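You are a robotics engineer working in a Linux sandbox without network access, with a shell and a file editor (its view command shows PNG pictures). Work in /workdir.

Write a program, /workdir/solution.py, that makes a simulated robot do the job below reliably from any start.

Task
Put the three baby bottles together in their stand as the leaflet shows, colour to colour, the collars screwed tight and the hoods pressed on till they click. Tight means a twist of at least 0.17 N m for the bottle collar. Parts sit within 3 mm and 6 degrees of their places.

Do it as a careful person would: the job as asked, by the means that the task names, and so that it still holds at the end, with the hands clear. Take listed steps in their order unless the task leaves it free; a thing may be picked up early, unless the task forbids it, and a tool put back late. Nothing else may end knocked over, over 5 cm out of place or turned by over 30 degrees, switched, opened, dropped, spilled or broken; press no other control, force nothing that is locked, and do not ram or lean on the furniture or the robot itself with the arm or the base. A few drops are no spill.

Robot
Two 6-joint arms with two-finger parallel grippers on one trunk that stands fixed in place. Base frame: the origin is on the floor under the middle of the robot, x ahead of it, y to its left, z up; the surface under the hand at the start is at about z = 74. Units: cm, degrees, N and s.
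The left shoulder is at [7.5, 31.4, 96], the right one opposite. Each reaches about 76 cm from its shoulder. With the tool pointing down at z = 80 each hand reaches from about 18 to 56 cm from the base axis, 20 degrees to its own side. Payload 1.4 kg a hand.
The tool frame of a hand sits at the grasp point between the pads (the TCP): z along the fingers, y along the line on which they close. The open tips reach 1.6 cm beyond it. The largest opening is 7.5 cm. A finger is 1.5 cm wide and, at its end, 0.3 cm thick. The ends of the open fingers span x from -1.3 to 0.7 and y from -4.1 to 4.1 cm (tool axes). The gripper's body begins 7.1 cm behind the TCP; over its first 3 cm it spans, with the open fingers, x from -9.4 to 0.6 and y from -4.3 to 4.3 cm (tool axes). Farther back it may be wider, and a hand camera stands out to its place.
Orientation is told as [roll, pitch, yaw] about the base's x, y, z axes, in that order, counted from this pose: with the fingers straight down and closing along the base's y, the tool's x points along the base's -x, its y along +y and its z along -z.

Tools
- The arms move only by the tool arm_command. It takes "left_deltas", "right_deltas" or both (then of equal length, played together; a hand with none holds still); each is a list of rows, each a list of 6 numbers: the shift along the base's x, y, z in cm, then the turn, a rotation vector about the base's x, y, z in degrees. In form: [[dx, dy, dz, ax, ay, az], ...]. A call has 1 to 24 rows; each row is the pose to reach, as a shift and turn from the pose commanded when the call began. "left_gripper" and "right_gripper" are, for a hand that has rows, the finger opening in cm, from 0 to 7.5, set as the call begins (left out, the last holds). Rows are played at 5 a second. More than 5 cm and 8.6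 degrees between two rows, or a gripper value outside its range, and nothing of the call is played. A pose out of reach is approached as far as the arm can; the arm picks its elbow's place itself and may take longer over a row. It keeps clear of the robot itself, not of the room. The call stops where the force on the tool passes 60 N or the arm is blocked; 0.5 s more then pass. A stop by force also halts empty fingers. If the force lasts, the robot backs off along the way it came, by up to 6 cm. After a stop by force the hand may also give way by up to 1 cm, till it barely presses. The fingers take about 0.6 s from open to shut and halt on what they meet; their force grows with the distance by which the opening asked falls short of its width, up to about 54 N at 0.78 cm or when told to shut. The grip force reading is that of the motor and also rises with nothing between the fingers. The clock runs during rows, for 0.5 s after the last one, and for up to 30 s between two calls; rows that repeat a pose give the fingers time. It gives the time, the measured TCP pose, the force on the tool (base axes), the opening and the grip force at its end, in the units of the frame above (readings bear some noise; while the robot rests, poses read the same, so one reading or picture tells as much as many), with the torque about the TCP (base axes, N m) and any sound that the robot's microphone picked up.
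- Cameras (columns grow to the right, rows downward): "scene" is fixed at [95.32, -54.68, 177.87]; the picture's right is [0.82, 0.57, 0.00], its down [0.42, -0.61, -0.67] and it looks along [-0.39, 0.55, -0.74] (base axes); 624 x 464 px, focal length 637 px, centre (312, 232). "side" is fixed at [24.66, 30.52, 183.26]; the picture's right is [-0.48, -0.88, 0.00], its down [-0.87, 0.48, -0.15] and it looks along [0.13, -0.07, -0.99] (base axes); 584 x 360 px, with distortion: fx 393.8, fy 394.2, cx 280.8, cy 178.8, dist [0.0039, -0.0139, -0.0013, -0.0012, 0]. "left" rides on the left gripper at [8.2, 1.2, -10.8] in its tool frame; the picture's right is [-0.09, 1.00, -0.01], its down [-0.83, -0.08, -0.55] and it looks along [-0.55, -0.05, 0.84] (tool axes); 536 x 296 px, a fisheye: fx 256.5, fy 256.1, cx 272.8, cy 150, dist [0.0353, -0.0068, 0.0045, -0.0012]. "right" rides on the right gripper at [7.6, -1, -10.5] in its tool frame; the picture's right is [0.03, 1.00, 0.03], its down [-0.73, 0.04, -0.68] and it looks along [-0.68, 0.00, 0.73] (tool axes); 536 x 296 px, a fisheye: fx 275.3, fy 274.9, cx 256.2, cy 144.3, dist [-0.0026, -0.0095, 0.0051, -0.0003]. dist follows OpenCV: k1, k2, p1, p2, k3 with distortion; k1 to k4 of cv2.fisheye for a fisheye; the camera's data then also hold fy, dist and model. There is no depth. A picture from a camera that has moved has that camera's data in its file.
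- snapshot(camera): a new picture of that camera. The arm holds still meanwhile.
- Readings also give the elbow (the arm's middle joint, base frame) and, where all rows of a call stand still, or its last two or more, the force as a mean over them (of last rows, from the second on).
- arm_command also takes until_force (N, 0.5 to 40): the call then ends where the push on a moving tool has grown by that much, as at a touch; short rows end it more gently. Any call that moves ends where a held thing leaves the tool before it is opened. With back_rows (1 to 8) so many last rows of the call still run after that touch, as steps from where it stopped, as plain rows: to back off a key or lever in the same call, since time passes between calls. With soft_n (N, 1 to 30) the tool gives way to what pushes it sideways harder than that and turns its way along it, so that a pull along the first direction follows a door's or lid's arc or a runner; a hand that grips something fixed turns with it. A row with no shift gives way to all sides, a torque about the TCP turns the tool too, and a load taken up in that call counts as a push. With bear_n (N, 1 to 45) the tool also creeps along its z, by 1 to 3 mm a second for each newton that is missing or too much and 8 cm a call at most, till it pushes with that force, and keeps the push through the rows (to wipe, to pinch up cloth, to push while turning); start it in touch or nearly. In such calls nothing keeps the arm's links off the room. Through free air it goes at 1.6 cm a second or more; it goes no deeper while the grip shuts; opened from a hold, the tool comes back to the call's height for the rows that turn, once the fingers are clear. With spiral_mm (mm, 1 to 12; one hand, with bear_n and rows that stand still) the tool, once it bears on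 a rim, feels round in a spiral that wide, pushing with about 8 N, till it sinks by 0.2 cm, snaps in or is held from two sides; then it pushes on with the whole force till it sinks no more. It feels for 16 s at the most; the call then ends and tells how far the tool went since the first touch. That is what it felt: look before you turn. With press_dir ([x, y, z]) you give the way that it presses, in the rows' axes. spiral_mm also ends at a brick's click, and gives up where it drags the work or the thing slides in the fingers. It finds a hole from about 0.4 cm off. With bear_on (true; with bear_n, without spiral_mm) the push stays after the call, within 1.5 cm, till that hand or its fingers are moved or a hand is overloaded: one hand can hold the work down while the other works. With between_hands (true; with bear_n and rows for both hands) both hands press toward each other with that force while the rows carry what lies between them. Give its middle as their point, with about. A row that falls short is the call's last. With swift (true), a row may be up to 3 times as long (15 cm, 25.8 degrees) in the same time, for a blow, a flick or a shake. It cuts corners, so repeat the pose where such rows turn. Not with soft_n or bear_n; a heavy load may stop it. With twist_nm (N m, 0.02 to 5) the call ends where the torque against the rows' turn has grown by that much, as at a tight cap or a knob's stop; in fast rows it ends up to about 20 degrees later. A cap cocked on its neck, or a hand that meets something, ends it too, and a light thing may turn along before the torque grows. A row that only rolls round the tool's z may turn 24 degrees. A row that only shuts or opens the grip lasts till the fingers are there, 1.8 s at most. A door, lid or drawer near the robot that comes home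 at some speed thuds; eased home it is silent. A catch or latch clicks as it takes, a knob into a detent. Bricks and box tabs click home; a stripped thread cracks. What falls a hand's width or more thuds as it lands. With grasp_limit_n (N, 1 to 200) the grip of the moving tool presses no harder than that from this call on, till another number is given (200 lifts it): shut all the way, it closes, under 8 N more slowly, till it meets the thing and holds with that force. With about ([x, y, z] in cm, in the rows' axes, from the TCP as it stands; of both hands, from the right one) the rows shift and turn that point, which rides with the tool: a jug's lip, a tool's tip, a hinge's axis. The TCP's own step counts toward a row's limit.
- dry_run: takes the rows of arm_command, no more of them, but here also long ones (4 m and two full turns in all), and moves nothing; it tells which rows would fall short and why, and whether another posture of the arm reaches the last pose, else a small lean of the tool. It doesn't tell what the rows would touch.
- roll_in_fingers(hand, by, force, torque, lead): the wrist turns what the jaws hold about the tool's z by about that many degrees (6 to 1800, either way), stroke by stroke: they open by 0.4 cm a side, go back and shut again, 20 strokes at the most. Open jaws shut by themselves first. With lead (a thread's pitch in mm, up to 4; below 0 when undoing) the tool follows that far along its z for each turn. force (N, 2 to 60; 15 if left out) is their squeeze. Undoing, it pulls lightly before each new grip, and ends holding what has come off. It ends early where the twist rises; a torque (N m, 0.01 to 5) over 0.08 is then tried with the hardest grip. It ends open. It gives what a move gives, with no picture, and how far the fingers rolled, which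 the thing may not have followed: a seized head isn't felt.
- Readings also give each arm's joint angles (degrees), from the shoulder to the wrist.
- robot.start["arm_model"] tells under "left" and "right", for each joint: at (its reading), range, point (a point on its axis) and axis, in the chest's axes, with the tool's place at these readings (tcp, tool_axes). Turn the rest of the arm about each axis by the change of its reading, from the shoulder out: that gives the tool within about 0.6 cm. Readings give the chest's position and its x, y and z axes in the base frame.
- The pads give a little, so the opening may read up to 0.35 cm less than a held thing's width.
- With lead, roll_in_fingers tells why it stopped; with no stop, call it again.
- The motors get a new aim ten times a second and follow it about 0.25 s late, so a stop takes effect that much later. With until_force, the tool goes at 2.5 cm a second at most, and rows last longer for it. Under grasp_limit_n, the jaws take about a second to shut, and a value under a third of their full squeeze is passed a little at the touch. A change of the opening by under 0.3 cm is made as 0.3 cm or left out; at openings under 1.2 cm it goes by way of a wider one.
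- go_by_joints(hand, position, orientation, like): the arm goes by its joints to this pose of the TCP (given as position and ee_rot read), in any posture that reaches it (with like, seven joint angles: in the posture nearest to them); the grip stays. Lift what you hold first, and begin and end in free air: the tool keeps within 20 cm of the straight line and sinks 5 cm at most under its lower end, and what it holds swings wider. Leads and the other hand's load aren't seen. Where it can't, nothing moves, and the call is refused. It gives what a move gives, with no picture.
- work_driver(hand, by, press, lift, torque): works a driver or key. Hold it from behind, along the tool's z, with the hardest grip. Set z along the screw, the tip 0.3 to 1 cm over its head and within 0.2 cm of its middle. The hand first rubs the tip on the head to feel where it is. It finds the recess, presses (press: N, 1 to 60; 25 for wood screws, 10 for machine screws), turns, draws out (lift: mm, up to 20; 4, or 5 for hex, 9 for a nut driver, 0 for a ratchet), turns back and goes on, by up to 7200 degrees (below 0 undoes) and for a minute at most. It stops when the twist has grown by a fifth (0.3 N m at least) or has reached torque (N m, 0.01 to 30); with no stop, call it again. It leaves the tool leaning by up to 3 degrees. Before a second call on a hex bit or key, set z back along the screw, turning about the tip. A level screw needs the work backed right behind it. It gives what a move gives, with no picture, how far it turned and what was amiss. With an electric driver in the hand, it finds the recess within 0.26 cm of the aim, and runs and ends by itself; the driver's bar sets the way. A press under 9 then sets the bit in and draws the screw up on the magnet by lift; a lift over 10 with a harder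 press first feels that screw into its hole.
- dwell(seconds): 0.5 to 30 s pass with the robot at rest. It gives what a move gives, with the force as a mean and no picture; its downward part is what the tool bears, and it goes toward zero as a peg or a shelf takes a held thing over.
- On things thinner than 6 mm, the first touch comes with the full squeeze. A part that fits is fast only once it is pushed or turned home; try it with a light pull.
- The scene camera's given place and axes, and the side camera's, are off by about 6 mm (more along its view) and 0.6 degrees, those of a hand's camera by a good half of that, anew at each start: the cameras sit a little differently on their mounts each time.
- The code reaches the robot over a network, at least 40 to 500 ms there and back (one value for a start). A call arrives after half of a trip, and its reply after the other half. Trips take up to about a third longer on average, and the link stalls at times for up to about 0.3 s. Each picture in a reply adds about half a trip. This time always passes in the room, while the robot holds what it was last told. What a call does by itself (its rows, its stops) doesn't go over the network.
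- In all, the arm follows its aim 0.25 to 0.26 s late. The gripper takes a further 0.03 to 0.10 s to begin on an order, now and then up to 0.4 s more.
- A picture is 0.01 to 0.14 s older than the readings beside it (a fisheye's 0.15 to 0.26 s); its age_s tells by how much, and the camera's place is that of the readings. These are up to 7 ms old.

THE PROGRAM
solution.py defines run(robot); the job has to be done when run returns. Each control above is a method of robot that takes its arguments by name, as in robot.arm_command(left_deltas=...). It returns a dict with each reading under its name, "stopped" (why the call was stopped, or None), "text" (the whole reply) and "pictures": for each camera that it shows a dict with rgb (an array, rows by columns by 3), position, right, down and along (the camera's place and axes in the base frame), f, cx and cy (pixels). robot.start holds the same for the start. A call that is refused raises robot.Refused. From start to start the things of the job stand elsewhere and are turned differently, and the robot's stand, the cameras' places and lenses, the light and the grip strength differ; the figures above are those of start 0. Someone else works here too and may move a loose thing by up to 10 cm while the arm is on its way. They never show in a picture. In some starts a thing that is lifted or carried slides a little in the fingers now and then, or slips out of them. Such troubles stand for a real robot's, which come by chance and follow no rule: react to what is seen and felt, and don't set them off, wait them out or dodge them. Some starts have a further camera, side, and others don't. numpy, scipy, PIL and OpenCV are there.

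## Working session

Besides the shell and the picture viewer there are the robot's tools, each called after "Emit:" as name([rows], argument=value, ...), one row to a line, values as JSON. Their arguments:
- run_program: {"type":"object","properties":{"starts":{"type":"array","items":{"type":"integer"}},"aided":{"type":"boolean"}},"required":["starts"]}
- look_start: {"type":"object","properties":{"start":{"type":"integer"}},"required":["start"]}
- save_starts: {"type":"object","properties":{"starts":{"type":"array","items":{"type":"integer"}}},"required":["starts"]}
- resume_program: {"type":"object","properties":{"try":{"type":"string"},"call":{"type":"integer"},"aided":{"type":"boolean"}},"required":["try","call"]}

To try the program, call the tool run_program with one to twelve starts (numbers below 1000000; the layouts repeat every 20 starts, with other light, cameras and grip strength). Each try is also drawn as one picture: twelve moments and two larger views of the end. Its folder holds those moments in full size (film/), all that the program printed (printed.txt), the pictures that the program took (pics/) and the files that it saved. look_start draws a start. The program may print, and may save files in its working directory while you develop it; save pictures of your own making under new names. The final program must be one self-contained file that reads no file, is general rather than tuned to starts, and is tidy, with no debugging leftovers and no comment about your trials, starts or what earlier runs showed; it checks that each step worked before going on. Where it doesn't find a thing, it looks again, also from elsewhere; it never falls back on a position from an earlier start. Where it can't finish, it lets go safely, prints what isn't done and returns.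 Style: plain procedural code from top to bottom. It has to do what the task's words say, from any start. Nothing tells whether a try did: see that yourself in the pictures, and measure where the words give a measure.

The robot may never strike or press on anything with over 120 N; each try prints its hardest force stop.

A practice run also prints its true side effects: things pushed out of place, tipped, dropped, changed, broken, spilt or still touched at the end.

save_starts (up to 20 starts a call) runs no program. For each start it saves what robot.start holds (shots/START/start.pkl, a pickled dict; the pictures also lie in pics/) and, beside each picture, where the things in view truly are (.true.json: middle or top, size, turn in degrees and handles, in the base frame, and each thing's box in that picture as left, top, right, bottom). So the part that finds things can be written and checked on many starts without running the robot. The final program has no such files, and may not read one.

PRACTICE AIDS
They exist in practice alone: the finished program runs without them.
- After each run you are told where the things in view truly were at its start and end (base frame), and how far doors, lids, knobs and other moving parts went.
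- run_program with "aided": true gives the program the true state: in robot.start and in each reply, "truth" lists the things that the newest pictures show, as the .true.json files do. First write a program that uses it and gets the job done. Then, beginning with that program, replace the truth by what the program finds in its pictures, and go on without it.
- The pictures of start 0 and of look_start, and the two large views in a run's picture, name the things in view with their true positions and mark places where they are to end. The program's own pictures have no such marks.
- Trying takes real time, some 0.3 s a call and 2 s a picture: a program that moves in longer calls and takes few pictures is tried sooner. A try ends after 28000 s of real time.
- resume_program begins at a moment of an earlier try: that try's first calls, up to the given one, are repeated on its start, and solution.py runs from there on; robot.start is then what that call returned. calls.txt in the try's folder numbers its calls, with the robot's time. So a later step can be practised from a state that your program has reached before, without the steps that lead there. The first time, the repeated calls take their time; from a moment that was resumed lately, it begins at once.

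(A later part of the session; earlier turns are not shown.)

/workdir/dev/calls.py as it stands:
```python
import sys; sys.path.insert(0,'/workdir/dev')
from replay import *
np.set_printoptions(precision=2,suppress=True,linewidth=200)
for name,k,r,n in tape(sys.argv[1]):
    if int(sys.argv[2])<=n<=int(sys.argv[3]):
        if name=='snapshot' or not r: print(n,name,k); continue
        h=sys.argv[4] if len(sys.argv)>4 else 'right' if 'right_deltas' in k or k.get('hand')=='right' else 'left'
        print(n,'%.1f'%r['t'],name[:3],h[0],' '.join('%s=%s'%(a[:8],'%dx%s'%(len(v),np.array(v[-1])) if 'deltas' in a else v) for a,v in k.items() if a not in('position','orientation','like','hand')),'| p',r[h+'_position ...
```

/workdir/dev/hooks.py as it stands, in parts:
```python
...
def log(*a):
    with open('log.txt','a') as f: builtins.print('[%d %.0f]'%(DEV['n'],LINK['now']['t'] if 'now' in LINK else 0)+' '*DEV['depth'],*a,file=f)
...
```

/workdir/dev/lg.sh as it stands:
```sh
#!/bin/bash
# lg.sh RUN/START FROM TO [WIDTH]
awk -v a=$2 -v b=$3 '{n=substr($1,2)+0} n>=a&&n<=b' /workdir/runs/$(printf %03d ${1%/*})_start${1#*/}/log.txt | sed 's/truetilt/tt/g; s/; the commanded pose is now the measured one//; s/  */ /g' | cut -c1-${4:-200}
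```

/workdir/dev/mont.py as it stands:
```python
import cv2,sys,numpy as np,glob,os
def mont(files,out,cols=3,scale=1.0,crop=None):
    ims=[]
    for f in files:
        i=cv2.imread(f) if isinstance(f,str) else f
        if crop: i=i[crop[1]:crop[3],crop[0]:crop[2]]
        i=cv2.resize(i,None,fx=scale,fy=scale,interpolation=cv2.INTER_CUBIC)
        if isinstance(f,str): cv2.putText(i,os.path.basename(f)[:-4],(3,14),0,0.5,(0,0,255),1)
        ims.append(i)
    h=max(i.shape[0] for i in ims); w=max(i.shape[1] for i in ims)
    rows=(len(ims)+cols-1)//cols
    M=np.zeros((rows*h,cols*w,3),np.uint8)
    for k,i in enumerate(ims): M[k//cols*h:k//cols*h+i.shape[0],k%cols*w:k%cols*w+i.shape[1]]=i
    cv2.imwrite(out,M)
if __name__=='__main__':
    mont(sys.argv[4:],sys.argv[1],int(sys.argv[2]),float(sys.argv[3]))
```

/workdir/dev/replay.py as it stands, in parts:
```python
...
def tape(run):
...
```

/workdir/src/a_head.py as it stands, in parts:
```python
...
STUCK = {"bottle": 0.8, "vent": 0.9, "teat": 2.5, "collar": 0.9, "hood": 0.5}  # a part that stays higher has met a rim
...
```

Emit:
run_program(starts=[68,69,71,74,79,75,60,61,62,63,64,65], aided=true)

```text
start 68: the program ran to its end; ended at 1251 s after 833 calls; force stops 0; side effects: none; picture: runs/035_start68/film.png
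truly, at the start (base frame, cm): bottle stand middle [49.2, 22.7, 76.0], turned -93.0 degrees; vented baby bottle middle [37.0, 54.8, 80.4], turned -82.0 degrees; vent tube middle [53.0, 63.0, 80.8], turned 160.0 degrees; latex teat middle [28.9, 1.2, 76.2], turned -82.0 degrees; vented baby bottle middle [24.3, 33.5, 80.4], turned -94.0 degrees; vent tube middle [59.6, 51.8, 80.8], turned 74.0 degrees; latex teat middle [35.3, -4.4, 76.2], turned -62.0 degrees; vented baby bottle middle [30.3, 51.7, 80.4], turned -86.0 degrees; vent tube middle [56.3, 57.4, 80.8], turned 11.0 degrees; latex teat middle [34.4, -18.4, 76.2], turned -83.0 degrees; bottle collar middle [41.7, -5.9, 75.4], turned -95.0 degrees; bottle hood middle [39.5, 0.7, 76.7], turned -100.0 degrees; bottle collar middle [31.0, 9.2, 75.4], turned -125.0 degrees; bottle hood middle [62.7, -18.0, 76.7], turned -119.0 degrees; bottle collar middle [40.2, -16.7, 75.4], turned -95.0 degrees; bottle hood middle [49.8, -9.4, 76.7], turned -77.0 degrees
truly, at the end (base frame, cm): bottle stand middle [49.1, 22.8, 76.0], turned -93.0 degrees; vented baby bottle middle [49.4, 31.3, 81.2], turned -54.0 degrees; vent tube middle [49.3, 31.3, 83.8], turned -171.0 degrees; latex teat middle [49.4, 31.3, 89.4], turned 33.0 degrees; vented baby bottle middle [49.0, 22.9, 81.2], turned -83.0 degrees; vent tube middle [49.0, 22.9, 83.8], turned 65.0 degrees; latex teat middle [49.1, 22.9, 89.4], turned 35.0 degrees; vented baby bottle middle [48.6, 14.4, 81.2], turned -139.0 degrees; vent tube middle [48.6, 14.3, 83.8], turned 7.0 degrees; latex teat middle [48.6, 14.3, 89.4], turned 6.0 degrees; bottle collar middle [49.4, 31.3, 87.0], turned -177.0 degrees; bottle hood middle [49.4, 31.3, 89.7], turned -57.0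 degrees; bottle collar middle [49.0, 22.9, 87.0], turned 103.0 degrees; bottle hood middle [49.0, 22.9, 89.7], turned -53.0 degrees; bottle collar middle [48.6, 14.4, 87.0], turned 159.0 degrees; bottle hood middle [48.6, 14.4, 89.7], turned -38.0 degrees

start 69: the program ran to its end; ended at 2186 s after 1494 calls; force stops 0; side effects: none; picture: runs/035_start69/film.png
truly, at the start (base frame, cm): bottle stand middle [47.2, 15.3, 76.4], turned -116.0 degrees; vented baby bottle middle [33.5, 40.8, 80.8], turned -119.0 degrees; vent tube middle [51.6, 51.2, 81.1], turned -134.0 degrees; latex teat middle [27.6, -2.5, 76.6], turned -84.0 degrees; vented baby bottle middle [32.3, 50.3, 80.8], turned -51.0 degrees; vent tube middle [46.7, 39.2, 81.1], turned 19.0 degrees; latex teat middle [54.1, -0.1, 76.6], turned -75.0 degrees; vented baby bottle middle [33.3, 60.1, 80.8], turned -79.0 degrees; vent tube middle [49.2, 45.2, 81.1], turned -40.0 degrees; latex teat middle [56.4, -13.9, 76.6], turned -118.0 degrees; bottle collar middle [30.1, 6.9, 75.7], turned -90.0 degrees; bottle hood middle [33.8, -14.1, 77.1], turned -116.0 degrees; bottle collar middle [43.2, -8.6, 75.7], turned -71.0 degrees; bottle hood middle [33.9, -5.1, 77.1], turned -100.0 degrees; bottle collar middle [41.4, -26.6, 75.7], turned -119.0 degrees; bottle hood middle [41.1, -2.8, 77.1], turned -66.0 degrees
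truly, at the end (base frame, cm): bottle stand middle [47.1, 15.3, 76.4], turned -116.0 degrees; vented baby bottle middle [50.7, 23.1, 81.6], turned -130.0 degrees; vent tube middle [50.7, 23.1, 84.1], turned -151.0 degrees; latex teat middle [50.6, 23.1, 89.8], turned -11.0 degrees; vented baby bottle middle [47.2, 15.4, 81.6], turned -103.0 degrees; vent tube middle [47.2, 15.4, 84.1], turned 20.0 degrees; latex teat middle [47.2, 15.4, 89.8], turned -69.0 degrees; vented baby bottle middle [40.9, 11.7, 84.2], turned -148.0 degrees; vent tube middle [41.0, 11.6, 86.7], turned -107.0 degrees; latex teat middle [41.0, 11.7, 92.4], turned -87.0 degrees; bottle collar middle [50.7, 23.1, 87.4], turned 142.0 degrees; bottle hood middle [33.8, -14.1, 77.1], turned -116.0 degrees; bottle collar middle [47.2, 15.4, 87.4], turned 165.0 degrees; bottle hood middle [33.9, -5.1, 77.1], turned -100.0 degrees; bottle collar middle [40.9, 11.7, 90.0], turned 167.0 degrees; bottle hood middle [41.1, -2.8, 77.1], turned -66.0 degrees

start 71: the program ran to its end; ended at 1160 s after 875 calls; force stops 0; side effects: none; picture: runs/035_start71/film.png
truly, at the start (base frame, cm): bottle stand middle [49.7, 20.5, 75.3], turned -80.0 degrees; vented baby bottle middle [41.0, 68.7, 79.7], turned -103.0 degrees; vent tube middle [54.8, 61.8, 80.1], turned -22.0 degrees; latex teat middle [32.4, -0.2, 75.5], turned -62.0 degrees; vented baby bottle middle [31.1, 35.8, 79.7], turned -83.0 degrees; vent tube middle [53.3, 48.9, 80.1], turned -76.0 degrees; latex teat middle [36.0, -11.3, 75.5], turned -101.0 degrees; vented baby bottle middle [35.0, 50.5, 79.7], turned -79.0 degrees; vent tube middle [54.0, 55.3, 80.1], turned 146.0 degrees; latex teat middle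 [42.4, 2.4, 75.5], turned -113.0 degrees; bottle collar middle [45.0, -7.3, 74.7], turned -91.0 degrees; bottle hood middle [33.6, -22.2, 76.1], turned -93.0 degrees; bottle collar middle [42.7, -20.7, 74.7], turned -114.0 degrees; bottle hood middle [56.9, -5.1, 76.1], turned -67.0 degrees; bottle collar middle [32.6, 12.2, 74.7], turned -104.0 degrees; bottle hood middle [52.4, -12.1, 76.1], turned -89.0 degrees
truly, at the end (base frame, cm): bottle stand middle [49.6, 20.5, 75.3], turned -80.0 degrees; vented baby bottle middle [48.0, 29.0, 80.5], turned -104.0 degrees; vent tube middle [47.9, 29.0, 83.1], turned -4.0 degrees; latex teat middle [47.9, 29.0, 88.7], turned 33.0 degrees; vented baby bottle middle [49.5, 20.6, 80.5], turned -97.0 degrees; vent tube middle [49.6, 20.6, 83.1], turned -84.0 degrees; latex teat middle [51.0, 12.2, 88.7], turned -88.0 degrees; vented baby bottle middle [51.0, 12.2, 80.5], turned -161.0 degrees; vent tube middle [51.0, 12.2, 83.1], turned 71.0 degrees; latex teat middle [49.6, 20.6, 88.7], turned -58.0 degrees; bottle collar middle [48.0, 29.0, 86.3], turned 154.0 degrees; bottle hood middle [48.0, 29.0, 89.0], turned -31.0 degrees; bottle collar middle [49.5, 20.6, 86.3], turned 158.0 degrees; bottle hood middle [49.5, 20.6, 89.0], turned -30.0 degrees; bottle collar middle [51.0, 12.2, 86.3], turned 64.0 degrees; bottle hood middle [51.0, 12.2, 89.0], turned -43.0 degrees

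start 74: the program ran to its end; ended at 1238 s after 840 calls; force stops 0; side effects: none; picture: runs/035_start74/film.png
truly, at the start (base frame, cm): bottle stand middle [51.5, 17.5, 76.5], turned -144.0 degrees; vented baby bottle middle [35.7, 49.1, 80.9], turned -93.0 degrees; vent tube middle [53.2, 56.0, 81.2], turned 155.0 degrees; latex teat middle [27.3, -5.8, 76.7], turned -101.0 degrees; vented baby bottle middle [40.1, 59.6, 80.9], turned -142.0 degrees; vent tube middle [52.3, 43.0, 81.2], turned 7.0 degrees; latex teat middle [28.4, -15.0, 76.7], turned -64.0 degrees; vented baby bottle middle [33.3, 25.1, 80.9], turned -46.0 degrees; vent tube middle [52.7, 49.5, 81.2], turned -70.0 degrees; latex teat middle [50.7, -20.4, 76.7], turned -91.0 degrees; bottle collar middle [38.4, -19.8, 75.8], turned -79.0 degrees; bottle hood middle [60.6, -6.0, 77.2], turned -77.0 degrees; bottle collar middle [39.0, -4.7, 75.8], turned -81.0 degrees; bottle hood middle [48.8, -4.9, 77.2], turned -96.0 degrees; bottle collar middle [37.6, -12.0, 75.8], turned -69.0 degrees; bottle hood middle [31.1, -24.6, 77.2], turned -135.0 degrees
truly, at the end (base frame, cm): bottle stand middle [51.5, 17.5, 76.5], turned -144.0 degrees; vented baby bottle middle [58.5, 22.5, 81.7], turned -174.0 degrees; vent tube middle [58.5, 22.6, 84.2], turned 38.0 degrees; latex teat middle [58.5, 22.6, 89.9], turned -146.0 degrees; vented baby bottle middle [51.5, 17.5, 81.7], turned 177.0 degrees; vent tube middle [51.5, 17.4, 84.2], turned -23.0 degrees; latex teat middle [51.5, 17.4, 89.9], turned -24.0 degrees; vented baby bottle middle [44.7, 12.5, 81.7], turned -30.0 degrees; vent tube middle [44.6, 12.5, 84.2], turned -116.0 degrees; latex teat middle [44.7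, 12.5, 89.9], turned -28.0 degrees; bottle collar middle [58.5, 22.5, 87.5], turned -156.0 degrees; bottle hood middle [60.6, -6.0, 77.2], turned -77.0 degrees; bottle collar middle [39.0, -4.7, 75.8], turned -81.0 degrees; bottle hood middle [48.8, -4.9, 77.2], turned -96.0 degrees; bottle collar middle [37.6, -12.0, 75.8], turned -69.0 degrees; bottle hood middle [31.1, -24.6, 77.2], turned -135.0 degrees

start 79: the program ran to its end; ended at 1077 s after 866 calls; force stops 0; side effects: none; picture: runs/035_start79/film.png
truly, at the start (base frame, cm): bottle stand middle [47.2, 18.6, 75.1], turned -90.0 degrees; vented baby bottle middle [35.1, 41.9, 79.5], turned -118.0 degrees; vent tube middle [57.9, 47.1, 79.9], turned -105.0 degrees; latex teat middle [37.7, 10.7, 75.3], turned -95.0 degrees; vented baby bottle middle [41.7, 56.9, 79.5], turned -113.0 degrees; vent tube middle [56.2, 60.0, 79.9], turned -75.0 degrees; latex teat middle [30.9, -5.4, 75.3], turned -124.0 degrees; vented baby bottle middle [27.5, 58.9, 79.5], turned -58.0 degrees; vent tube middle [57.0, 53.5, 79.9], turned -11.0 degrees; latex teat middle [30.2, -17.1, 75.3], turned -86.0 degrees; bottle collar middle [39.9, -10.4, 74.5], turned -96.0 degrees; bottle hood middle [55.6, 9.0, 75.9], turned -107.0 degrees; bottle collar middle [37.6, -20.2, 74.5], turned -89.0 degrees; bottle hood middle [43.5, -4.4, 75.9], turned -110.0 degrees; bottle collar middle [33.4, 5.8, 74.5], turned -93.0 degrees; bottle hood middle [56.9, -6.2, 75.9], turned -110.0 degrees
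truly, at the end (base frame, cm): bottle stand middle [47.1, 18.6, 75.1], turned -90.0 degrees; vented baby bottle middle [47.0, 27.1, 80.3], turned -109.0 degrees; vent tube middle [46.9, 27.1, 82.9], turned -89.0 degrees; latex teat middle [46.9, 27.1, 88.5], turned 30.0 degrees; vented baby bottle middle [47.1, 18.6, 80.3], turned -157.0 degrees; vent tube middle [47.0, 18.6, 82.9], turned -83.0 degrees; latex teat middle [47.0, 18.6, 88.5], turned -53.0 degrees; vented baby bottle middle [47.1, 10.2, 80.3], turned -180.0 degrees; vent tube middle [47.2, 10.1, 82.9], turned -96.0 degrees; latex teat middle [47.1, 10.2, 88.5], turned -80.0 degrees; bottle collar middle [47.0, 27.1, 86.1], turned -167.0 degrees; bottle hood middle [47.0, 27.1, 88.8], turned -103.0 degrees; bottle collar middle [47.1, 18.6, 86.1], turned -165.0 degrees; bottle hood middle [47.1, 18.6, 88.8], turned -83.0 degrees; bottle collar middle [47.1, 10.2, 86.1], turned 70.0 degrees; bottle hood middle [47.1, 10.2, 88.8], turned -101.0 degrees

start 75: the program ran to its end; ended at 1315 s after 1119 calls; force stops 0; side effects: none; picture: runs/035_start75/film.png
truly, at the start (base frame, cm): bottle stand middle [47.8, 18.1, 75.6], turned -86.0 degrees; vented baby bottle middle [28.0, 56.2, 80.0], turned -110.0 degrees; vent tube middle [43.3, 46.1, 80.4], turned 122.0 degrees; latex teat middle [33.2, -5.3, 75.8], turned -99.0 degrees; vented baby bottle middle [27.5, 35.2, 80.0], turned -106.0 degrees; vent tube middle [46.2, 51.9, 80.4], turned -175.0 degrees; latex teat middle [53.4, -13.7, 75.8], turned -67.0 degrees; vented baby bottle middle [30.3, 47.5, 80.0], turned -29.0 degrees; vent tube middle [49.1, 57.7, 80.4], turned 127.0 degrees; latex teat middle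 [32.2, -15.4, 75.8], turned -132.0 degrees; bottle collar middle [41.2, -10.8, 75.0], turned -65.0 degrees; bottle hood middle [51.1, -20.8, 76.4], turned -87.0 degrees; bottle collar middle [39.8, -24.0, 75.0], turned -71.0 degrees; bottle hood middle [55.9, -4.9, 76.4], turned -70.0 degrees; bottle collar middle [31.5, 8.7, 75.0], turned -119.0 degrees; bottle hood middle [32.1, 0.2, 76.4], turned -88.0 degrees
truly, at the end (base frame, cm): bottle stand middle [47.8, 18.2, 75.6], turned -86.0 degrees; vented baby bottle middle [47.2, 26.7, 80.8], turned -150.0 degrees; vent tube middle [47.2, 26.7, 83.4], turned 108.0 degrees; latex teat middle [47.1, 26.7, 89.0], turned -17.0 degrees; vented baby bottle middle [47.7, 18.3, 80.8], turned -103.0 degrees; vent tube middle [47.7, 18.3, 83.4], turned -166.0 degrees; latex teat middle [48.4, 9.8, 89.0], turned -44.0 degrees; vented baby bottle middle [48.5, 9.8, 80.8], turned -139.0 degrees; vent tube middle [48.4, 9.8, 83.4], turned 39.0 degrees; latex teat middle [47.6, 18.3, 89.0], turned -47.0 degrees; bottle collar middle [47.2, 26.7, 86.6], turned -171.0 degrees; bottle hood middle [47.2, 26.7, 89.3], turned -8.0 degrees; bottle collar middle [47.7, 18.3, 86.6], turned -127.0 degrees; bottle hood middle [47.7, 18.3, 89.3], turned -36.0 degrees; bottle collar middle [48.5, 9.8, 86.6], turned 51.0 degrees; bottle hood middle [48.5, 9.8, 89.3], turned -63.0 degrees

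start 60: the program ran to its end; ended at 1045 s after 759 calls; force stops 0; side effects: none; picture: runs/035_start60/film.png
truly, at the start (base frame, cm): bottle stand middle [43.0, 29.2, 75.7], turned -83.0 degrees; vented baby bottle middle [31.8, 44.2, 80.1], turned -93.0 degrees; vent tube middle [40.8, 52.7, 80.4], turned 99.0 degrees; latex teat middle [55.7, -3.7, 75.9], turned -58.0 degrees; vented baby bottle middle [29.1, 54.9, 80.1], turned -68.0 degrees; vent tube middle [41.1, 59.2, 80.4], turned 161.0 degrees; latex teat middle [33.0, -2.4, 75.9], turned -85.0 degrees; vented baby bottle middle [25.9, 64.5, 80.1], turned -68.0 degrees; vent tube middle [41.3, 65.7, 80.4], turned -18.0 degrees; latex teat middle [50.0, 6.3, 75.9], turned -71.0 degrees; bottle collar middle [41.0, 8.1, 75.0], turned -64.0 degrees; bottle hood middle [58.0, -12.2, 76.4], turned -104.0 degrees; bottle collar middle [44.9, -4.2, 75.0], turned -93.0 degrees; bottle hood middle [49.3, -16.8, 76.4], turned -123.0 degrees; bottle collar middle [39.3, -14.4, 75.0], turned -68.0 degrees; bottle hood middle [33.0, 5.9, 76.4], turned -90.0 degrees
truly, at the end (base frame, cm): bottle stand middle [43.0, 29.2, 75.7], turned -83.0 degrees; vented baby bottle middle [41.9, 37.6, 80.9], turned -135.0 degrees; vent tube middle [41.9, 37.5, 83.4], turned 49.0 degrees; latex teat middle [43.9, 20.7, 89.1], turned -17.0 degrees; vented baby bottle middle [42.9, 29.2, 80.9], turned -136.0 degrees; vent tube middle [43.0, 29.2, 83.4], turned 131.0 degrees; latex teat middle [41.9, 37.5, 89.1], turned -52.0 degrees; vented baby bottle middle [43.9, 20.7, 80.9], turned -145.0 degrees; vent tube middle [43.9, 20.6, 83.4], turned -66.0 degrees; latex teat middle [43.0, 29.2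, 89.1], turned -34.0 degrees; bottle collar middle [41.9, 37.6, 86.7], turned 136.0 degrees; bottle hood middle [41.9, 37.6, 89.4], turned -39.0 degrees; bottle collar middle [42.9, 29.2, 86.7], turned 140.0 degrees; bottle hood middle [42.9, 29.2, 89.4], turned -77.0 degrees; bottle collar middle [43.9, 20.7, 86.7], turned 165.0 degrees; bottle hood middle [43.9, 20.7, 89.4], turned -62.0 degrees

start 61: the program ran to its end; ended at 1379 s after 1051 calls; force stops 0; side effects: none; picture: runs/035_start61/film.png
truly, at the start (base frame, cm): bottle stand middle [45.0, 19.5, 76.0], turned -111.0 degrees; vented baby bottle middle [35.1, 65.5, 80.4], turned -113.0 degrees; vent tube middle [46.3, 48.8, 80.8], turned 125.0 degrees; latex teat middle [29.0, 9.8, 76.2], turned -63.0 degrees; vented baby bottle middle [28.7, 44.3, 80.4], turned -109.0 degrees; vent tube middle [45.7, 61.8, 80.8], turned 73.0 degrees; latex teat middle [31.1, -8.3, 76.2], turned -75.0 degrees; vented baby bottle middle [31.0, 52.0, 80.4], turned -75.0 degrees; vent tube middle [46.0, 55.3, 80.8], turned 52.0 degrees; latex teat middle [32.4, -13.7, 76.2], turned -65.0 degrees; bottle collar middle [41.3, -9.3, 75.4], turned -134.0 degrees; bottle hood middle [50.0, 2.7, 76.8], turned -58.0 degrees; bottle collar middle [36.6, -17.4, 75.4], turned -102.0 degrees; bottle hood middle [57.2, -2.2, 76.8], turned -78.0 degrees; bottle collar middle [41.7, -0.7, 75.4], turned -76.0 degrees; bottle hood middle [50.6, -7.4, 76.8], turned -84.0 degrees
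truly, at the end (base frame, cm): bottle stand middle [45.0, 19.5, 76.0], turned -111.0 degrees; vented baby bottle middle [47.9, 27.5, 81.2], turned 176.0 degrees; vent tube middle [47.9, 27.6, 83.8], turned 83.0 degrees; latex teat middle [47.9, 27.6, 89.4], turned -38.0 degrees; vented baby bottle middle [44.8, 19.5, 81.2], turned -161.0 degrees; vent tube middle [44.9, 19.4, 83.8], turned 47.0 degrees; latex teat middle [44.8, 19.5, 89.4], turned -5.0 degrees; vented baby bottle middle [41.9, 11.7, 81.2], turned -91.0 degrees; vent tube middle [41.8, 11.7, 83.8], turned 42.0 degrees; latex teat middle [41.8, 11.8, 89.4], turned 14.0 degrees; bottle collar middle [47.9, 27.5, 87.0], turned 76.0 degrees; bottle hood middle [47.9, 27.5, 89.7], turned -44.0 degrees; bottle collar middle [44.8, 19.5, 87.0], turned 146.0 degrees; bottle hood middle [44.8, 19.5, 89.7], turned -46.0 degrees; bottle collar middle [41.9, 11.7, 87.0], turned 170.0 degrees; bottle hood middle [41.9, 11.7, 89.7], turned -71.0 degrees

start 62: the program ran to its end; ended at 1753 s after 1073 calls; force stops 0; side effects: latex teat on the floor; picture: runs/035_start62/film.png
truly, at the start (base frame, cm): bottle stand middle [44.4, 17.1, 75.0], turned -93.0 degrees; vented baby bottle middle [43.1, 51.1, 79.4], turned -141.0 degrees; vent tube middle [60.4, 44.5, 79.7], turned 140.0 degrees; latex teat middle [32.7, -5.5, 75.2], turned -101.0 degrees; vented baby bottle middle [46.5, 42.1, 79.4], turned -100.0 degrees; vent tube middle [57.9, 57.2, 79.7], turned -99.0 degrees; latex teat middle [36.3, -11.9, 75.2], turned -92.0 degrees; vented baby bottle middle [31.9, 29.2, 79.4], turned -94.0 degrees; vent tube middle [59.1, 50.9, 79.7], turned 144.0 degrees; latex teat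 middle [30.4, -18.3, 75.2], turned -74.0 degrees; bottle collar middle [44.8, -8.7, 74.3], turned -76.0 degrees; bottle hood middle [56.5, -5.1, 75.7], turned -107.0 degrees; bottle collar middle [45.8, -1.6, 74.3], turned -121.0 degrees; bottle hood middle [52.3, -21.5, 75.7], turned -86.0 degrees; bottle collar middle [41.2, -24.6, 74.3], turned -55.0 degrees; bottle hood middle [57.2, 7.0, 75.7], turned -92.0 degrees
truly, at the end (base frame, cm): bottle stand middle [44.4, 17.1, 75.0], turned -93.0 degrees; vented baby bottle middle [44.9, 25.7, 80.2], turned -177.0 degrees; vent tube middle [44.8, 25.7, 82.7], turned 119.0 degrees; latex teat middle [44.9, 25.7, 88.4], turned -59.0 degrees; vented baby bottle middle [44.4, 17.2, 80.2], turned -120.0 degrees; vent tube middle [44.5, 17.2, 82.7], turned -148.0 degrees; latex teat middle [-26.9, -46.8, 1.2], turned 120.0 degrees; vented baby bottle middle [44.1, 8.6, 80.2], turned -134.0 degrees; vent tube middle [44.2, 8.6, 82.7], turned 95.0 degrees; latex teat middle [30.4, -18.3, 75.2], turned -74.0 degrees; bottle collar middle [44.8, -8.7, 74.3], turned -76.0 degrees; bottle hood middle [56.5, -5.1, 75.7], turned -107.0 degrees; bottle collar middle [45.8, -1.6, 74.3], turned -121.0 degrees; bottle hood middle [52.3, -21.5, 75.7], turned -86.0 degrees; bottle collar middle [41.2, -24.6, 74.3], turned -55.0 degrees; bottle hood middle [57.2, 7.0, 75.7], turned -92.0 degrees

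start 63: the program ran to its end; ended at 1234 s after 822 calls; force stops 0; side effects: none; picture: runs/035_start63/film.png
truly, at the start (base frame, cm): bottle stand middle [41.1, 20.5, 76.1], turned -100.0 degrees; vented baby bottle middle [35.4, 60.2, 80.5], turned -128.0 degrees; vent tube middle [46.2, 60.8, 80.8], turned -34.0 degrees; latex teat middle [30.0, 8.3, 76.3], turned -89.0 degrees; vented baby bottle middle [25.5, 32.8, 80.5], turned -102.0 degrees; vent tube middle [44.0, 54.7, 80.8], turned 63.0 degrees; latex teat middle [30.3, 2.3, 76.3], turned -123.0 degrees; vented baby bottle middle [22.1, 50.4, 80.5], turned -98.0 degrees; vent tube middle [41.7, 48.6, 80.8], turned -149.0 degrees; latex teat middle [31.4, -18.3, 76.3], turned -79.0 degrees; bottle collar middle [38.4, -1.4, 75.4], turned -105.0 degrees; bottle hood middle [52.7, -14.2, 76.8], turned -63.0 degrees; bottle collar middle [44.3, -19.5, 75.4], turned -65.0 degrees; bottle hood middle [59.4, 4.1, 76.8], turned -85.0 degrees; bottle collar middle [41.2, -8.2, 75.4], turned -90.0 degrees; bottle hood middle [55.5, -4.3, 76.8], turned -77.0 degrees
truly, at the end (base frame, cm): bottle stand middle [41.0, 20.6, 76.1], turned -100.0 degrees; vented baby bottle middle [42.4, 28.9, 81.3], turned 153.0 degrees; vent tube middle [42.5, 29.0, 83.8], turned -103.0 degrees; latex teat middle [42.5, 29.0, 89.5], turned -81.0 degrees; vented baby bottle middle [40.9, 20.6, 81.3], turned -85.0 degrees; vent tube middle [40.9, 20.6, 83.8], turned 40.0 degrees; latex teat middle [40.9, 20.6, 89.5], turned -69.0 degrees; vented baby bottle middle [39.5, 12.3, 81.3], turned -143.0 degrees; vent tube middle [39.5, 12.4, 83.8], turned -157.0 degrees; latex teat middle [39.4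, 12.4, 89.5], turned 2.0 degrees; bottle collar middle [42.4, 28.9, 87.1], turned 84.0 degrees; bottle hood middle [42.4, 28.9, 89.8], turned 9.0 degrees; bottle collar middle [40.9, 20.6, 87.1], turned -165.0 degrees; bottle hood middle [40.9, 20.6, 89.8], turned -79.0 degrees; bottle collar middle [39.5, 12.3, 87.1], turned 155.0 degrees; bottle hood middle [39.5, 12.3, 89.8], turned -54.0 degrees

start 64: the program ran to its end; ended at 1226 s after 903 calls; force stops 0; side effects: none; picture: runs/035_start64/film.png
truly, at the start (base frame, cm): bottle stand middle [45.9, 29.1, 76.1], turned -100.0 degrees; vented baby bottle middle [33.9, 59.2, 80.5], turned -103.0 degrees; vent tube middle [54.1, 50.0, 80.9], turned 22.0 degrees; latex teat middle [34.2, 16.6, 76.3], turned -125.0 degrees; vented baby bottle middle [29.8, 38.1, 80.5], turned -72.0 degrees; vent tube middle [49.8, 55.0, 80.9], turned 10.0 degrees; latex teat middle [32.9, 1.9, 76.3], turned -44.0 degrees; vented baby bottle middle [28.8, 54.0, 80.5], turned -58.0 degrees; vent tube middle [45.6, 59.9, 80.9], turned 132.0 degrees; latex teat middle [29.0, -5.3, 76.3], turned -58.0 degrees; bottle collar middle [43.4, -17.4, 75.5], turned -103.0 degrees; bottle hood middle [54.2, -16.8, 76.8], turned -85.0 degrees; bottle collar middle [43.6, -6.3, 75.5], turned -117.0 degrees; bottle hood middle [44.5, 3.0, 76.8], turned -68.0 degrees; bottle collar middle [38.3, -0.7, 75.5], turned -107.0 degrees; bottle hood middle [51.2, -3.0, 76.8], turned -90.0 degrees
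truly, at the end (base frame, cm): bottle stand middle [46.0, 29.2, 76.1], turned -100.0 degrees; vented baby bottle middle [47.5, 37.6, 81.3], turned -115.0 degrees; vent tube middle [47.5, 37.7, 83.9], turned 31.0 degrees; latex teat middle [47.5, 37.7, 89.5], turned -56.0 degrees; vented baby bottle middle [45.9, 29.3, 81.3], turned -89.0 degrees; vent tube middle [46.0, 29.3, 83.9], turned -53.0 degrees; latex teat middle [45.9, 29.3, 89.5], turned -21.0 degrees; vented baby bottle middle [44.6, 20.8, 81.3], turned -106.0 degrees; vent tube middle [44.6, 20.8, 83.9], turned 90.0 degrees; latex teat middle [44.6, 20.8, 89.5], turned 6.0 degrees; bottle collar middle [47.5, 37.6, 87.1], turned -168.0 degrees; bottle hood middle [47.5, 37.6, 89.8], turned 2.0 degrees; bottle collar middle [45.9, 29.3, 87.1], turned 92.0 degrees; bottle hood middle [45.9, 29.3, 89.8], turned -35.0 degrees; bottle collar middle [44.6, 20.8, 87.1], turned 40.0 degrees; bottle hood middle [44.6, 20.8, 89.8], turned -67.0 degrees

start 65: the program ran to its end; ended at 1207 s after 926 calls; force stops 0; side effects: none; picture: runs/035_start65/film.png
truly, at the start (base frame, cm): bottle stand middle [42.7, 12.9, 76.6], turned -99.0 degrees; vented baby bottle middle [36.3, 44.2, 81.0], turned -125.0 degrees; vent tube middle [49.9, 53.7, 81.3], turned -114.0 degrees; latex teat middle [29.6, 0.0, 76.8], turned -93.0 degrees; vented baby bottle middle [38.8, 55.6, 81.0], turned -76.0 degrees; vent tube middle [48.7, 47.3, 81.3], turned -27.0 degrees; latex teat middle [28.6, -6.9, 76.8], turned -118.0 degrees; vented baby bottle middle [36.3, 36.7, 81.0], turned -66.0 degrees; vent tube middle [47.5, 40.9, 81.3], turned -131.0 degrees; latex teat middle [28.9, -13.2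, 76.8], turned -85.0 degrees; bottle collar middle [37.2, -24.4, 75.9], turned -88.0 degrees; bottle hood middle [62.4, -16.6, 77.3], turned -111.0 degrees; bottle collar middle [32.0, 7.0, 75.9], turned -111.0 degrees; bottle hood middle [39.7, -9.0, 77.3], turned -108.0 degrees; bottle collar middle [36.6, -14.3, 75.9], turned -76.0 degrees; bottle hood middle [52.6, -10.9, 77.3], turned -103.0 degrees
truly, at the end (base frame, cm): bottle stand middle [42.7, 13.0, 76.6], turned -99.0 degrees; vented baby bottle middle [44.0, 21.3, 81.8], turned -139.0 degrees; vent tube middle [44.0, 21.3, 84.3], turned -102.0 degrees; latex teat middle [44.0, 21.4, 90.0], turned -2.0 degrees; vented baby bottle middle [42.6, 12.9, 81.8], turned -80.0 degrees; vent tube middle [42.5, 13.0, 84.3], turned 2.0 degrees; latex teat middle [42.5, 13.0, 90.0], turned -3.0 degrees; vented baby bottle middle [41.3, 4.7, 81.8], turned -136.0 degrees; vent tube middle [41.3, 4.6, 84.3], turned 168.0 degrees; latex teat middle [41.3, 4.7, 90.0], turned -63.0 degrees; bottle collar middle [44.0, 21.3, 87.6], turned -150.0 degrees; bottle hood middle [44.0, 21.3, 90.3], turned -18.0 degrees; bottle collar middle [42.6, 12.9, 87.6], turned 138.0 degrees; bottle hood middle [42.6, 12.9, 90.3], turned -86.0 degrees; bottle collar middle [41.3, 4.7, 87.6], turned 158.0 degrees; bottle hood middle [41.3, 4.7, 90.3], turned -98.0 degrees
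```

```bash
cd /workdir && export OMP_NUM_THREADS=1; cat > dev/sum.sh <<'EOF'
#!/bin/bash
# sum.sh RUN [width lines pattern]: troubles per start
for d in $(ls -dv /workdir/runs/$(printf %03d $1)_start*); do echo "== ${d##*/} slides $(grep -c SLID $d/log.txt) stuck: $(grep STUCK $d/log.txt | sed 's/^\[\([0-9]*\).*STUCK \(....\).* over \([-0-9.]*\) .*/\1\2:\3/' | head -14 | tr '\n' ' ')"; grep "TROUBLE\|heard\|REFUSED\|FALLEN\|Error\|NOTE${4:+\|$4}" $d/log.txt | grep -v "Trying again\|Not done\|heard: snap'\]" | sed 's/; the commanded pose is now the measured one//; s/truetilt/tt/' | cut -c1-${2:-150} | head -${3:-5}; done
EOF
bash dev/sum.sh 35
```

```text
== 035_start60 slides 0 stuck: 
== 035_start61 slides 0 stuck: 605gbot:2.51 954ghoo:0.82 
[381 506]   TROUBLE the right hand has no clear way gcol at [31.89 22.07 20.73] tilt 1.2 err [-0.09  0.27  0.08] tt 1 inhand [ 0.07 -0.    1.36] 14.6
[435 567]   TROUBLE the right hand has no clear way gcol at [31.88 21.98 20.79] tilt 1.2 err [-0.2   0.38  0.04] tt 1 inhand [-0.04 -0.    1.17] 10.5
[473 614]   TROUBLE the right hand has no clear way gcol at [31.92 21.95 20.86] tilt 0.8 err [-0.17  0.36  0.11] tt 1 inhand [-0.1  -0.    1.08] 10.4
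[508 657]   TROUBLE the right hand has no clear way gcol at [31.97 22.03 20.86] tilt 0.8 err [-0.11  0.34  0.11] tt 0 inhand [0.01 0.   1.08] 10.4
[540 698]   TROUBLE the right hand has no clear way gcol at [31.89 22.01 20.84] tilt 0.9 err [-0.19  0.32  0.09] tt 0 inhand [0.03 0.   1.35] 10.1
== 035_start62 slides 0 stuck: 
[229 343]      !! arm_command ['heard: thud, thud, thud', 'stopped in row 10 (left hand): the held thing left the tool']
[231 349]   TROUBLE stopped in row 10 (left hand): the held thing left the tool ttea at [42.28  5.   17.85] tilt 0.3 err [ -2.6  -20.7    4.65] tt 0 i
[352 543]  TROUBLE the tan teat cannot be found
[472 743]  TROUBLE the tan teat cannot be found
[592 942]  TROUBLE the tan teat cannot be found
== 035_start63 slides 0 stuck: 
[702 1060]   TROUBLE the yellow hood is not where it was yhoo at [60.    3.82  0.01] tilt 0.1 err [-4.8  -4.68  0.03] tt 0
== 035_start64 slides 0 stuck: 
[80 125]   TROUBLE stopped in row 5 (left hand): the held thing left the tool ybot at [30.31 38.35  6.46] tilt 0.2 err [0.5  0.26 6.46] tt 0 inhand [ 
== 035_start65 slides 0 stuck: 
[755 986]   TROUBLE the green hood is not where it was ghoo at [30.95 -6.16 -0.  ] tilt 0.0 err [0.65 7.43 0.02] tt 0
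== 035_start68 slides 1 stuck: 
== 035_start69 slides 1 stuck: 205pven:0.97 
[652 904]   TROUBLE stopped in row 7 (left hand): the held thing left the tool pcol at [39.48 12.47 18.76] tilt 5.6 err [-1.34  0.72  4.5 ] tt 0 inhan
[773 1082]  TROUBLE the pink bottle cannot be found
[893 1265]  TROUBLE the pink bottle cannot be found
[1013 1445]  TROUBLE the pink bottle cannot be found
[1133 1626]  TROUBLE the pink bottle cannot be found
== 035_start71 slides 1 stuck: 810yhoo:0.78 
[318 379]   TROUBLE the green collar is not where it was gcol at [44.59 -7.26 -0.02] tilt 0.2 err [-4.12 -4.96 -0.07] tt 0
== 035_start74 slides 1 stuck: 347gcol:1.68 360gcol:1.75 387gcol:1.69 
[477 670]    TROUBLE the green collar is not in the jaws gcol at [0.41 0.   1.6 ] tilt 147.7 err [-39.15   4.7   -0.29] tt 0
[522 740]  TROUBLE the left arm fell short of a pose
[567 809]  TROUBLE the left arm fell short of a pose
[612 880]  TROUBLE the left arm fell short of a pose
[657 950]  TROUBLE the left arm fell short of a pose
== 035_start75 slides 0 stuck: 1019yhoo:0.65 
[402 435]   TROUBLE the green hood is not where it was gcol at [ 41.27 -10.72  -0.03] tilt 0.4 err [ 0.06  0.09 -0.08] tt 0
== 035_start79 slides 0 stuck: 
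```

```bash
cd /workdir && export OMP_NUM_THREADS=1; bash dev/lg.sh 35/62 215 233 220; python3 dev/calls.py 35/62 222 231 | cut -c1-250; echo; bash dev/lg.sh 35/64 72 82 220; python3 dev/calls.py 35/64 75 80 | cut -c1-250
```

```text
[216 324] settle 0.11 4 [0.1 0.01 0.61] [0.05 0.01 0.35]
[216 324] went_down ttea green 
[216 324] -> ttea at [44.95 25.18 14.22] tilt 0.2 err [ 0.05 -0.52 1.12] tt 0 inhand [0.09 0. 2.35] 9.9 over 1.05 off [0.01 0.02]
[216 324] -> ttea at [44.95 25.18 14.22] tilt 0.2 err [ 0.05 -0.52 1.12] tt 0 inhand [0.09 0. 2.35] 9.9 seat [44.94 25.17 13.17] left tcp [44.63 25.22 16.55] F [-6.5, 0.9, 0.7] M [-0.07, -0.01, -0.04] w 2.31 g 0.4 || gbo
[217 326] check_seated ttea green 
[219 328] look l gcol:100 ycol:83 pcol:100 ghoo:93 yhoo:100 phoo:100 ttea:88 ttea:94 gbot:74 ybot:85 pbot:93 yven:85 pven:89 tsta:89
[219 328] -> ttea at [45.09 25.02 13.17] tilt 0.0 err [ 0.19 -0.68 -0.03] tt 0
[219 328] fit_part teat yellow real 517 cpu 52
[219 328] pick left ttea -0.95 0.24 
[221 333] look l gcol:99 ycol:93 pcol:100 ghoo:99 ttea:89 ttea:86
[221 333] take_hold left ttea -0.95 0.24 
[223 335] look l gcol:93 ycol:93 ghoo:100 ttea:97 ttea:88
[224 337] settle 0.15 1 [-0.16 -0. 0.07] [-0.12 -0.04 0.12]
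[226 340] look l gcol:97 ycol:93 ghoo:97 ttea:94 ttea:95 | ttea at [ 36.08 -12.57 0.06] tilt 0.7 err [-0.13 -0.56 0.06] tt 0 inhand [0.15 0.01 2.26] 13.2
[226 340] -> ttea at [ 36.08 -12.57 0.06] tilt 0.7 err [-0.13 -0.56 0.06] tt 0 inhand [0.15 0.01 2.26] 13.2 left tcp [ 35.85 -12.25 2.29] F [-0.8, 1.3, 1.0] M [-0.03, 0.04, 0.0] w 2.43 g 6.1
[228 343] look l gcol:98 ycol:95 pcol:100 ghoo:100 ttea:97 ttea:83 | ttea at [ 36.02 -12.49 4. ] tilt 0.4 err [-0.19 -0.58 0.1 ] tt 0 inhand [0.15 0.01 2.24] 13.1
[228 343] -> ttea at [ 36.02 -12.49 4. ] tilt 0.4 err [-0.19 -0.58 0.1 ] tt 0 inhand [0.15 0.01 2.24] 13.1
[228 343] lower ttea yellow 
[229 343] !! arm_command ['heard: thud, thud, thud', 'stopped in row 10 (left hand): the held thing left the tool']
[231 349] TROUBLE stopped in row 10 (left hand): the held thing left the tool ttea at [42.28 5. 17.85] tilt 0.3 err [ -2.6 -20.7 4.65] tt 0 inhand [0.15 0.01 2.24] 13.1
[231 349] NOTE Trying again: stopped in row 10 (left hand): the held thing left the tool.
[231 349] NOTE Trying again: the tan teat has slipped out.
[233 353] survey 
222 335.1 arm l left_del=4x[ 0.85 -0.6  -4.   -0.19 -1.25  0.11] | p [36.08, -12.03, 76.07] F [-6.7, 11.0, 0.9] M [-0.06, 0.07, -0.01] w 4.51 g 0.1  
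223 snapshot {'camera': 'left'}
224 336.8 arm l left_del=1x[-0.09  0.21  0.16  0.37  0.07  0.04] | p [36.13, -12.08, 76.14] F [2.4, -2.6, 0.9] M [0.02, 0.09, -0.03] w 4.51 g 0.0  
225 340.4 arm l left_del=14x[-0.08 -0.06  0.06 -0.23  0.25 -0.08] grasp_li=5 left_gri=0.0 | p [36.09, -12.04, 75.99] F [-0.8, 1.3, 1.0] M [-0.03, 0.04, 0.0] w 2.43 g 6.1  
226 snapshot {'camera': 'left'}
227 342.8 arm l left_del=4x[ 0.33  0.21  5.16 -0.37 -0.16  0.01] | p [36.23, -11.83, 80.0] F [-2.5, 3.2, -2.2] M [-0.11, -0.05, 0.02] w 2.43 g 6.5  
228 snapshot {'camera': 'left'}
229 347.1 arm l left_del=14x[ 7.74 29.5   9.85  2.22  1.59 36.16] | p [42.3, 5.93, 93.4] F [0.5, 0.1, 0.2] M [0.0, 0.0, 0.02] w 0.0 g 0.0 thud, thud, thud stopped in row 10 (left hand): the held thing left the tool;
230 348.1 go_ l  | p [42.3, 5.93, 93.41] F [1.1, -1.1, -0.4] M [-0.02, 0.02, 0.02] w 0.0 g 0.0  
231 349.2 go_ r  | p [29.93, -40.92, 99.93] F [0.1, -0.2, -0.4] M [-0.07, 0.01, 0.0] w 7.5 g 0.0  

[72 115] look l ttea:90 ybot:88 pbot:86 tsta:100
[72 115] take_hold left ybot 0.60 0.17 
[74 117] look l ttea:75 ybot:88 pbot:93 tsta:100
[75 118] settle 0.15 1 [-0.12 -0.07 0.1 ] [0.11 0.01 0.07]
[77 121] look l ttea:84 ybot:84 pbot:93 tsta:100 | ybot at [30.29 38.34 0.03] tilt 0.3 err [0.46 0.34 0.03] tt 0 inhand [ 1.39 -0. 8.55] 10.0
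[77 121] -> ybot at [30.29 38.34 0.03] tilt 0.3 err [0.46 0.34 0.03] tt 0 inhand [ 1.39 -0. 8.55] 10.0 left tcp [30.16 38.28 8.7 ] F [3.2, 2.3, 0.9] M [-0.02, 0.09, -0.02] w 4.88 g 13.5
[78 121] !! arm_command ['stopped in row 5 (left hand): the held thing left the tool']
[80 125] TROUBLE stopped in row 5 (left hand): the held thing left the tool ybot at [30.31 38.35 6.46] tilt 0.2 err [0.5 0.26 6.46] tt 0 inhand [ 1.39 -0. 8.55] 10.0
[80 125] NOTE Trying again: stopped in row 5 (left hand): the held thing left the tool.
[80 125] NOTE Trying again: the yellow bottle has slipped out.
[82 129] survey 
75 118.3 arm l left_del=1x[ 0.44  0.15  0.25  0.31 -0.85 -0.02] | p [29.9, 37.79, 83.03] F [-1.4, -1.7, 0.9] M [-0.03, 0.05, 0.03] w 7.52 g 0.0  
76 120.6 arm l left_del=8x[-0.17 -0.06  0.01 -0.15  0.4  -0.  ] grasp_li=14 left_gri=0.0 | p [29.9, 37.77, 83.02] F [3.2, 2.3, 0.9] M [-0.02, 0.09, -0.02] w 4.88 g 13.5  
77 snapshot {'camera': 'left'}
78 123.2 arm l left_del=5x[ 0.34 -0.15  7.06  0.44 -0.72  0.06] | p [29.99, 37.66, 89.45] F [3.4, 1.8, 0.7] M [-0.01, 0.02, -0.05] w 3.4 g 0.2  stopped in row 5 (left hand): the held thing left the tool; 
79 124.1 go_ l  | p [29.99, 37.66, 89.46] F [1.2, 0.0, -0.4] M [0.03, -0.04, 0.04] w 2.08 g 0.1  
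80 125.0 go_ r  | p [28.82, -40.91, 100.9] F [-0.1, 0.5, -0.5] M [-0.01, 0.02, 0.01] w 7.52 g 0.0  
```

```bash
cd /workdir && export OMP_NUM_THREADS=1; bash dev/lg.sh 35/69 642 654 250; python3 dev/calls.py 35/69 644 652 | cut -c1-250; grep -l "left the tool" runs/*/log.txt runs/*/calls.txt runs/*/printed.txt 2>/dev/null | cut -d/ -f2 | sort -u | tr '\n' ' '
```

```text
[642 889] settle 0.15 1 [-0.01 -0.24 0.02] [ 0.09 -0.09 0.06]
[644 891] look l gcol:97 ycol:95 pcol:95 yhoo:100 phoo:100 ttea:100 ttea:85 gbot:92 ybot:84 pbot:93 tsta:86 | pcol at [42.59 7.25 11.73] tilt 1.0 err [-0.8 -0.54 -0.02] tt 0 inhand [ 0.04 -0. 1.26] 13.9
[644 891] -> pcol at [42.59 7.25 11.73] tilt 1.0 err [-0.8 -0.54 -0.02] tt 0 inhand [ 0.04 -0. 1.26] 13.9 left tcp [42.34 7.25 12.97] F [1.3, 0.0, -0.5] M [-0.04, -0.03, 0.0] w 4.50 g 56.6
[646 897] -> pcol at [42.61 7.45 11.64] tilt 0.3 err [-0.69 -0.46 -0.01] tt 1 inhand [ 0.04 -0. 1.26] 13.9 seat [42.58 7.24 11.62] left tcp [42.59 7.7 12.87] F [0.1, 0.7, 0.8] M [0.05, 0.0, 0.02] w 4.50 g 57.1 || pbot[-0.72 -0.64 -0. ] pven[-0.73 -0.
[648 898] look l pcol:100 yhoo:100 ttea:92 pbot:97 | pcol at [42.56 7.44 15.44] tilt 0.8 err [-0.73 -0.57 0.09] tt 1 inhand [0.02 0.01 1.27] 13.5
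[649 898] look l pcol:100 yhoo:100 ttea:92 pbot:93 | pcol at [42.55 7.43 15.44] tilt 0.8 err [-0.73 -0.58 0.09] tt 1 inhand [0.02 0.01 1.27] 13.5
[649 898] tighten pcol pink 
[649 898] meeting_place pbot 
[649 898] -> ([32. 22. 13.] -1.35 0.75)
[650 898] !! arm_command ['stopped in row 7 (left hand): the held thing left the tool']
[652 904] TROUBLE stopped in row 7 (left hand): the held thing left the tool pcol at [39.48 12.47 18.76] tilt 5.6 err [-1.34 0.72 4.5 ] tt 0 inhand [0.02 0.01 1.27] 13.5
[652 904] NOTE Trying again: stopped in row 7 (left hand): the held thing left the tool.
[652 904] NOTE Trying again: the pink collar has slipped out.
[654 907] survey 
644 snapshot {'camera': 'left'}
645 895.5 arm l left_del=17x[ -1.22   0.74  -2.57   3.25   4.96 -90.31] | p [43.24, 7.3, 87.85] F [-7.3, 3.9, 5.1] M [0.02, 0.01, 0.1] w 4.5 g 56.9  
646 897.0 arm l left_del=4x[ 1.34 -0.64  2.21 -2.01 -4.37  0.62] | p [43.42, 7.33, 88.03] F [0.1, 0.7, 0.8] M [0.05, 0.0, 0.02] w 4.5 g 57.1  
647 898.3 arm l left_del=3x[ 0.24 -0.01  5.14 -0.28 -0.61  0.05] | p [43.48, 7.42, 91.83] F [-0.4, 0.0, -2.9] M [-0.04, -0.08, 0.04] w 4.5 g 56.9  
648 snapshot {'camera': 'left'}
649 snapshot {'camera': 'left'}
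650 901.8 arm l left_del=21x[-11.16  15.06   7.13  -6.99  -1.13 134.37] | p [40.36, 12.57, 95.05] F [-1.6, 0.2, 0.1] M [-0.01, 0.0, 0.02] w 0.0 g 43.5  stopped in row 7 (left hand): the held thing left the tool; 
651 902.7 go_ l  | p [40.34, 12.55, 95.06] F [0.4, 0.1, 0.5] M [0.0, -0.01, -0.01] w 0.0 g 44.1  
652 903.6 go_ r  | p [31.24, -40.89, 101.34] F [-1.3, 0.8, -1.0] M [0.03, 0.01, 0.0] w 6.2 g 0.1  
016_start0 024_start0 024_start1 026_start0 026_start1 027_start10 027_start11 027_start14 027_start2 027_start3 027_start4 027_start7 027_start9 028_start28 030_start40 030_start44 031_start47 031_start50 031_start54 033_start71 034_start71 035_start62 035_start64 035_start65 035_start69 035_start71 
```

```bash
cd /workdir && export OMP_NUM_THREADS=1; cat > dev/drops.py <<'EOF'
import sys; sys.path.insert(0,'/workdir/dev')
from replay import *
tot=0
for d in sorted(glob.glob(W+'runs/0*_start*')):
    b=os.path.basename(d)
    if int(b[:3])<int(sys.argv[1]) or not os.path.exists(d+'/tape.pkl'): continue
    T=tape(b); tot+=len(T)>500
    for i,(name,k,r,n) in enumerate(T):
        if r and 'left the tool' in str(r.get('stopped')):
            h='left' if 'left_deltas' in k else 'right'; D=np.array(k[h+'_deltas'])
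            if np.abs(D[-1,:3]).max()<1.5: continue
            p=[t[2] for t in T[:i] if t[2] and h+'_position' in t[2]][-1]
            print(b,n,h,'w',p[h+'_gripper_width'],'from',p[h+'_position'],'at',r[h+'_position'],r.get('heard'),r['stopped'][:18],'of',len(D))
print(tot)
EOF
python3 dev/drops.py 20; grep -B1 -A1 "left the tool" runs/033_start71/printed.txt | head
```

```text
Trying again: stopped in row 7 (left hand): the held thing left the tool; the commanded pose is now the measured one.
Trying again: the green collar has slipped out.Traceback (most recent call last):
  File "/workdir/dev/drops.py", line 7, in <module>
    T=tape(b); tot+=len(T)>500
  File "/workdir/dev/replay.py", line 12, in tape
    for name,k,r,n in T:
        ^^^^^^^^^^
ValueError: not enough values to unpack (expected 4, got 3)
```

```bash
cd /workdir && export OMP_NUM_THREADS=1; python3 dev/drops.py 24 2>&1 | tail -20; ls runs | cut -c1-3 | uniq -c | tail -14 | tr '\n' ' '; echo; ls runs/035_start62 runs/035_start62/film
```

```text
027_start10 236 left w 2.35 from [27.72, -12.58, 81.02] at [27.61, -12.39, 84.64] None stopped in row 2 ( of 14
Traceback (most recent call last):
  File "/workdir/dev/drops.py", line 10, in <module>
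    h='left' if 'left_deltas' in k else 'right'; D=np.array(k[h+'_deltas'])
                                                            ~^^^^^^^^^^^^^
KeyError: 'right_deltas'
      2 022       1 023       3 024       1 025       3 026      10 027      10 028       4 029      10 030      12 031       1 032      12 033       4 034      12 035 
runs/035_start62:
calls.txt
ck
film
film.png
log.txt
pics
printed.txt
solution.py
tape.pkl

runs/035_start62/film:
00_0s.png
01_47s.png
02_112s.png
03_182s.png
04_289s.png
05_401s.png
06_622s.png
07_807s.png
08_1005s.png
09_1238s.png
10_1448s.png
11_1753s.png
```

```bash
cd /workdir && export OMP_NUM_THREADS=1; sed -i "s/if r and 'left the tool'/if r and name=='arm_command' and 'left the tool'/" dev/drops.py; python3 dev/drops.py 24 2>&1 | tail -20; for r in 027 028 030 031 034 035; do for d in runs/${r}_*; do echo -n "${d##*start}:$(grep -c SLID $d/log.txt) "; done; echo; done
```

```text
027_start10 236 left w 2.35 from [27.72, -12.58, 81.02] at [27.61, -12.39, 84.64] None stopped in row 2 ( of 14
027_start10 254 left w 2.38 from [37.68, 14.17, 90.3] at [37.57, 14.24, 91.77] None stopped in row 3 ( of 3
027_start14 300 left w 2.45 from [29.68, -5.09, 77.59] at [29.67, -4.95, 81.6] None stopped in row 3 ( of 3
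027_start2 251 left w 2.37 from [36.31, -12.37, 75.93] at [36.27, -12.12, 79.92] None stopped in row 4 ( of 4
027_start2 255 left w 2.37 from [36.29, -12.11, 79.93] at [35.53, -10.71, 85.0] None stopped in row 3 ( of 14
027_start2 259 left w 2.37 from [35.52, -10.74, 84.93] at [38.72, -3.78, 93.22] None stopped in row 5 ( of 12
027_start7 236 left w 2.35 from [25.28, 5.23, 80.37] at [25.21, 5.24, 82.36] None stopped in row 1 ( of 16
035_start62 229 left w 2.43 from [36.23, -11.83, 80.0] at [42.3, 5.93, 93.4] thud, thud, thud stopped in row 10  of 14
035_start64 78 left w 4.88 from [29.9, 37.77, 83.02] at [29.99, 37.66, 89.45] None stopped in row 5 ( of 5
035_start69 650 left w 4.5 from [43.48, 7.42, 91.83] at [40.36, 12.57, 95.05] None stopped in row 7 ( of 21
54
10:0 11:0 14:0 2:0 3:0 4:0 5:0 6:0 7:0 9:0 
12:7 13:3 15:3 16:4 17:0 18:4 19:0 22:0 26:4 28:3 
40:1 41:2 42:0 43:0 44:0 45:1 46:1 47:0 48:2 49:2 
43:1 47:0 50:4 51:1 52:0 53:2 54:3 55:0 56:0 57:0 58:2 59:1 
68:1 69:2 71:1 74:1 
60:0 61:0 62:0 63:0 64:0 65:0 68:1 69:1 71:1 74:1 75:0 79:0 
```

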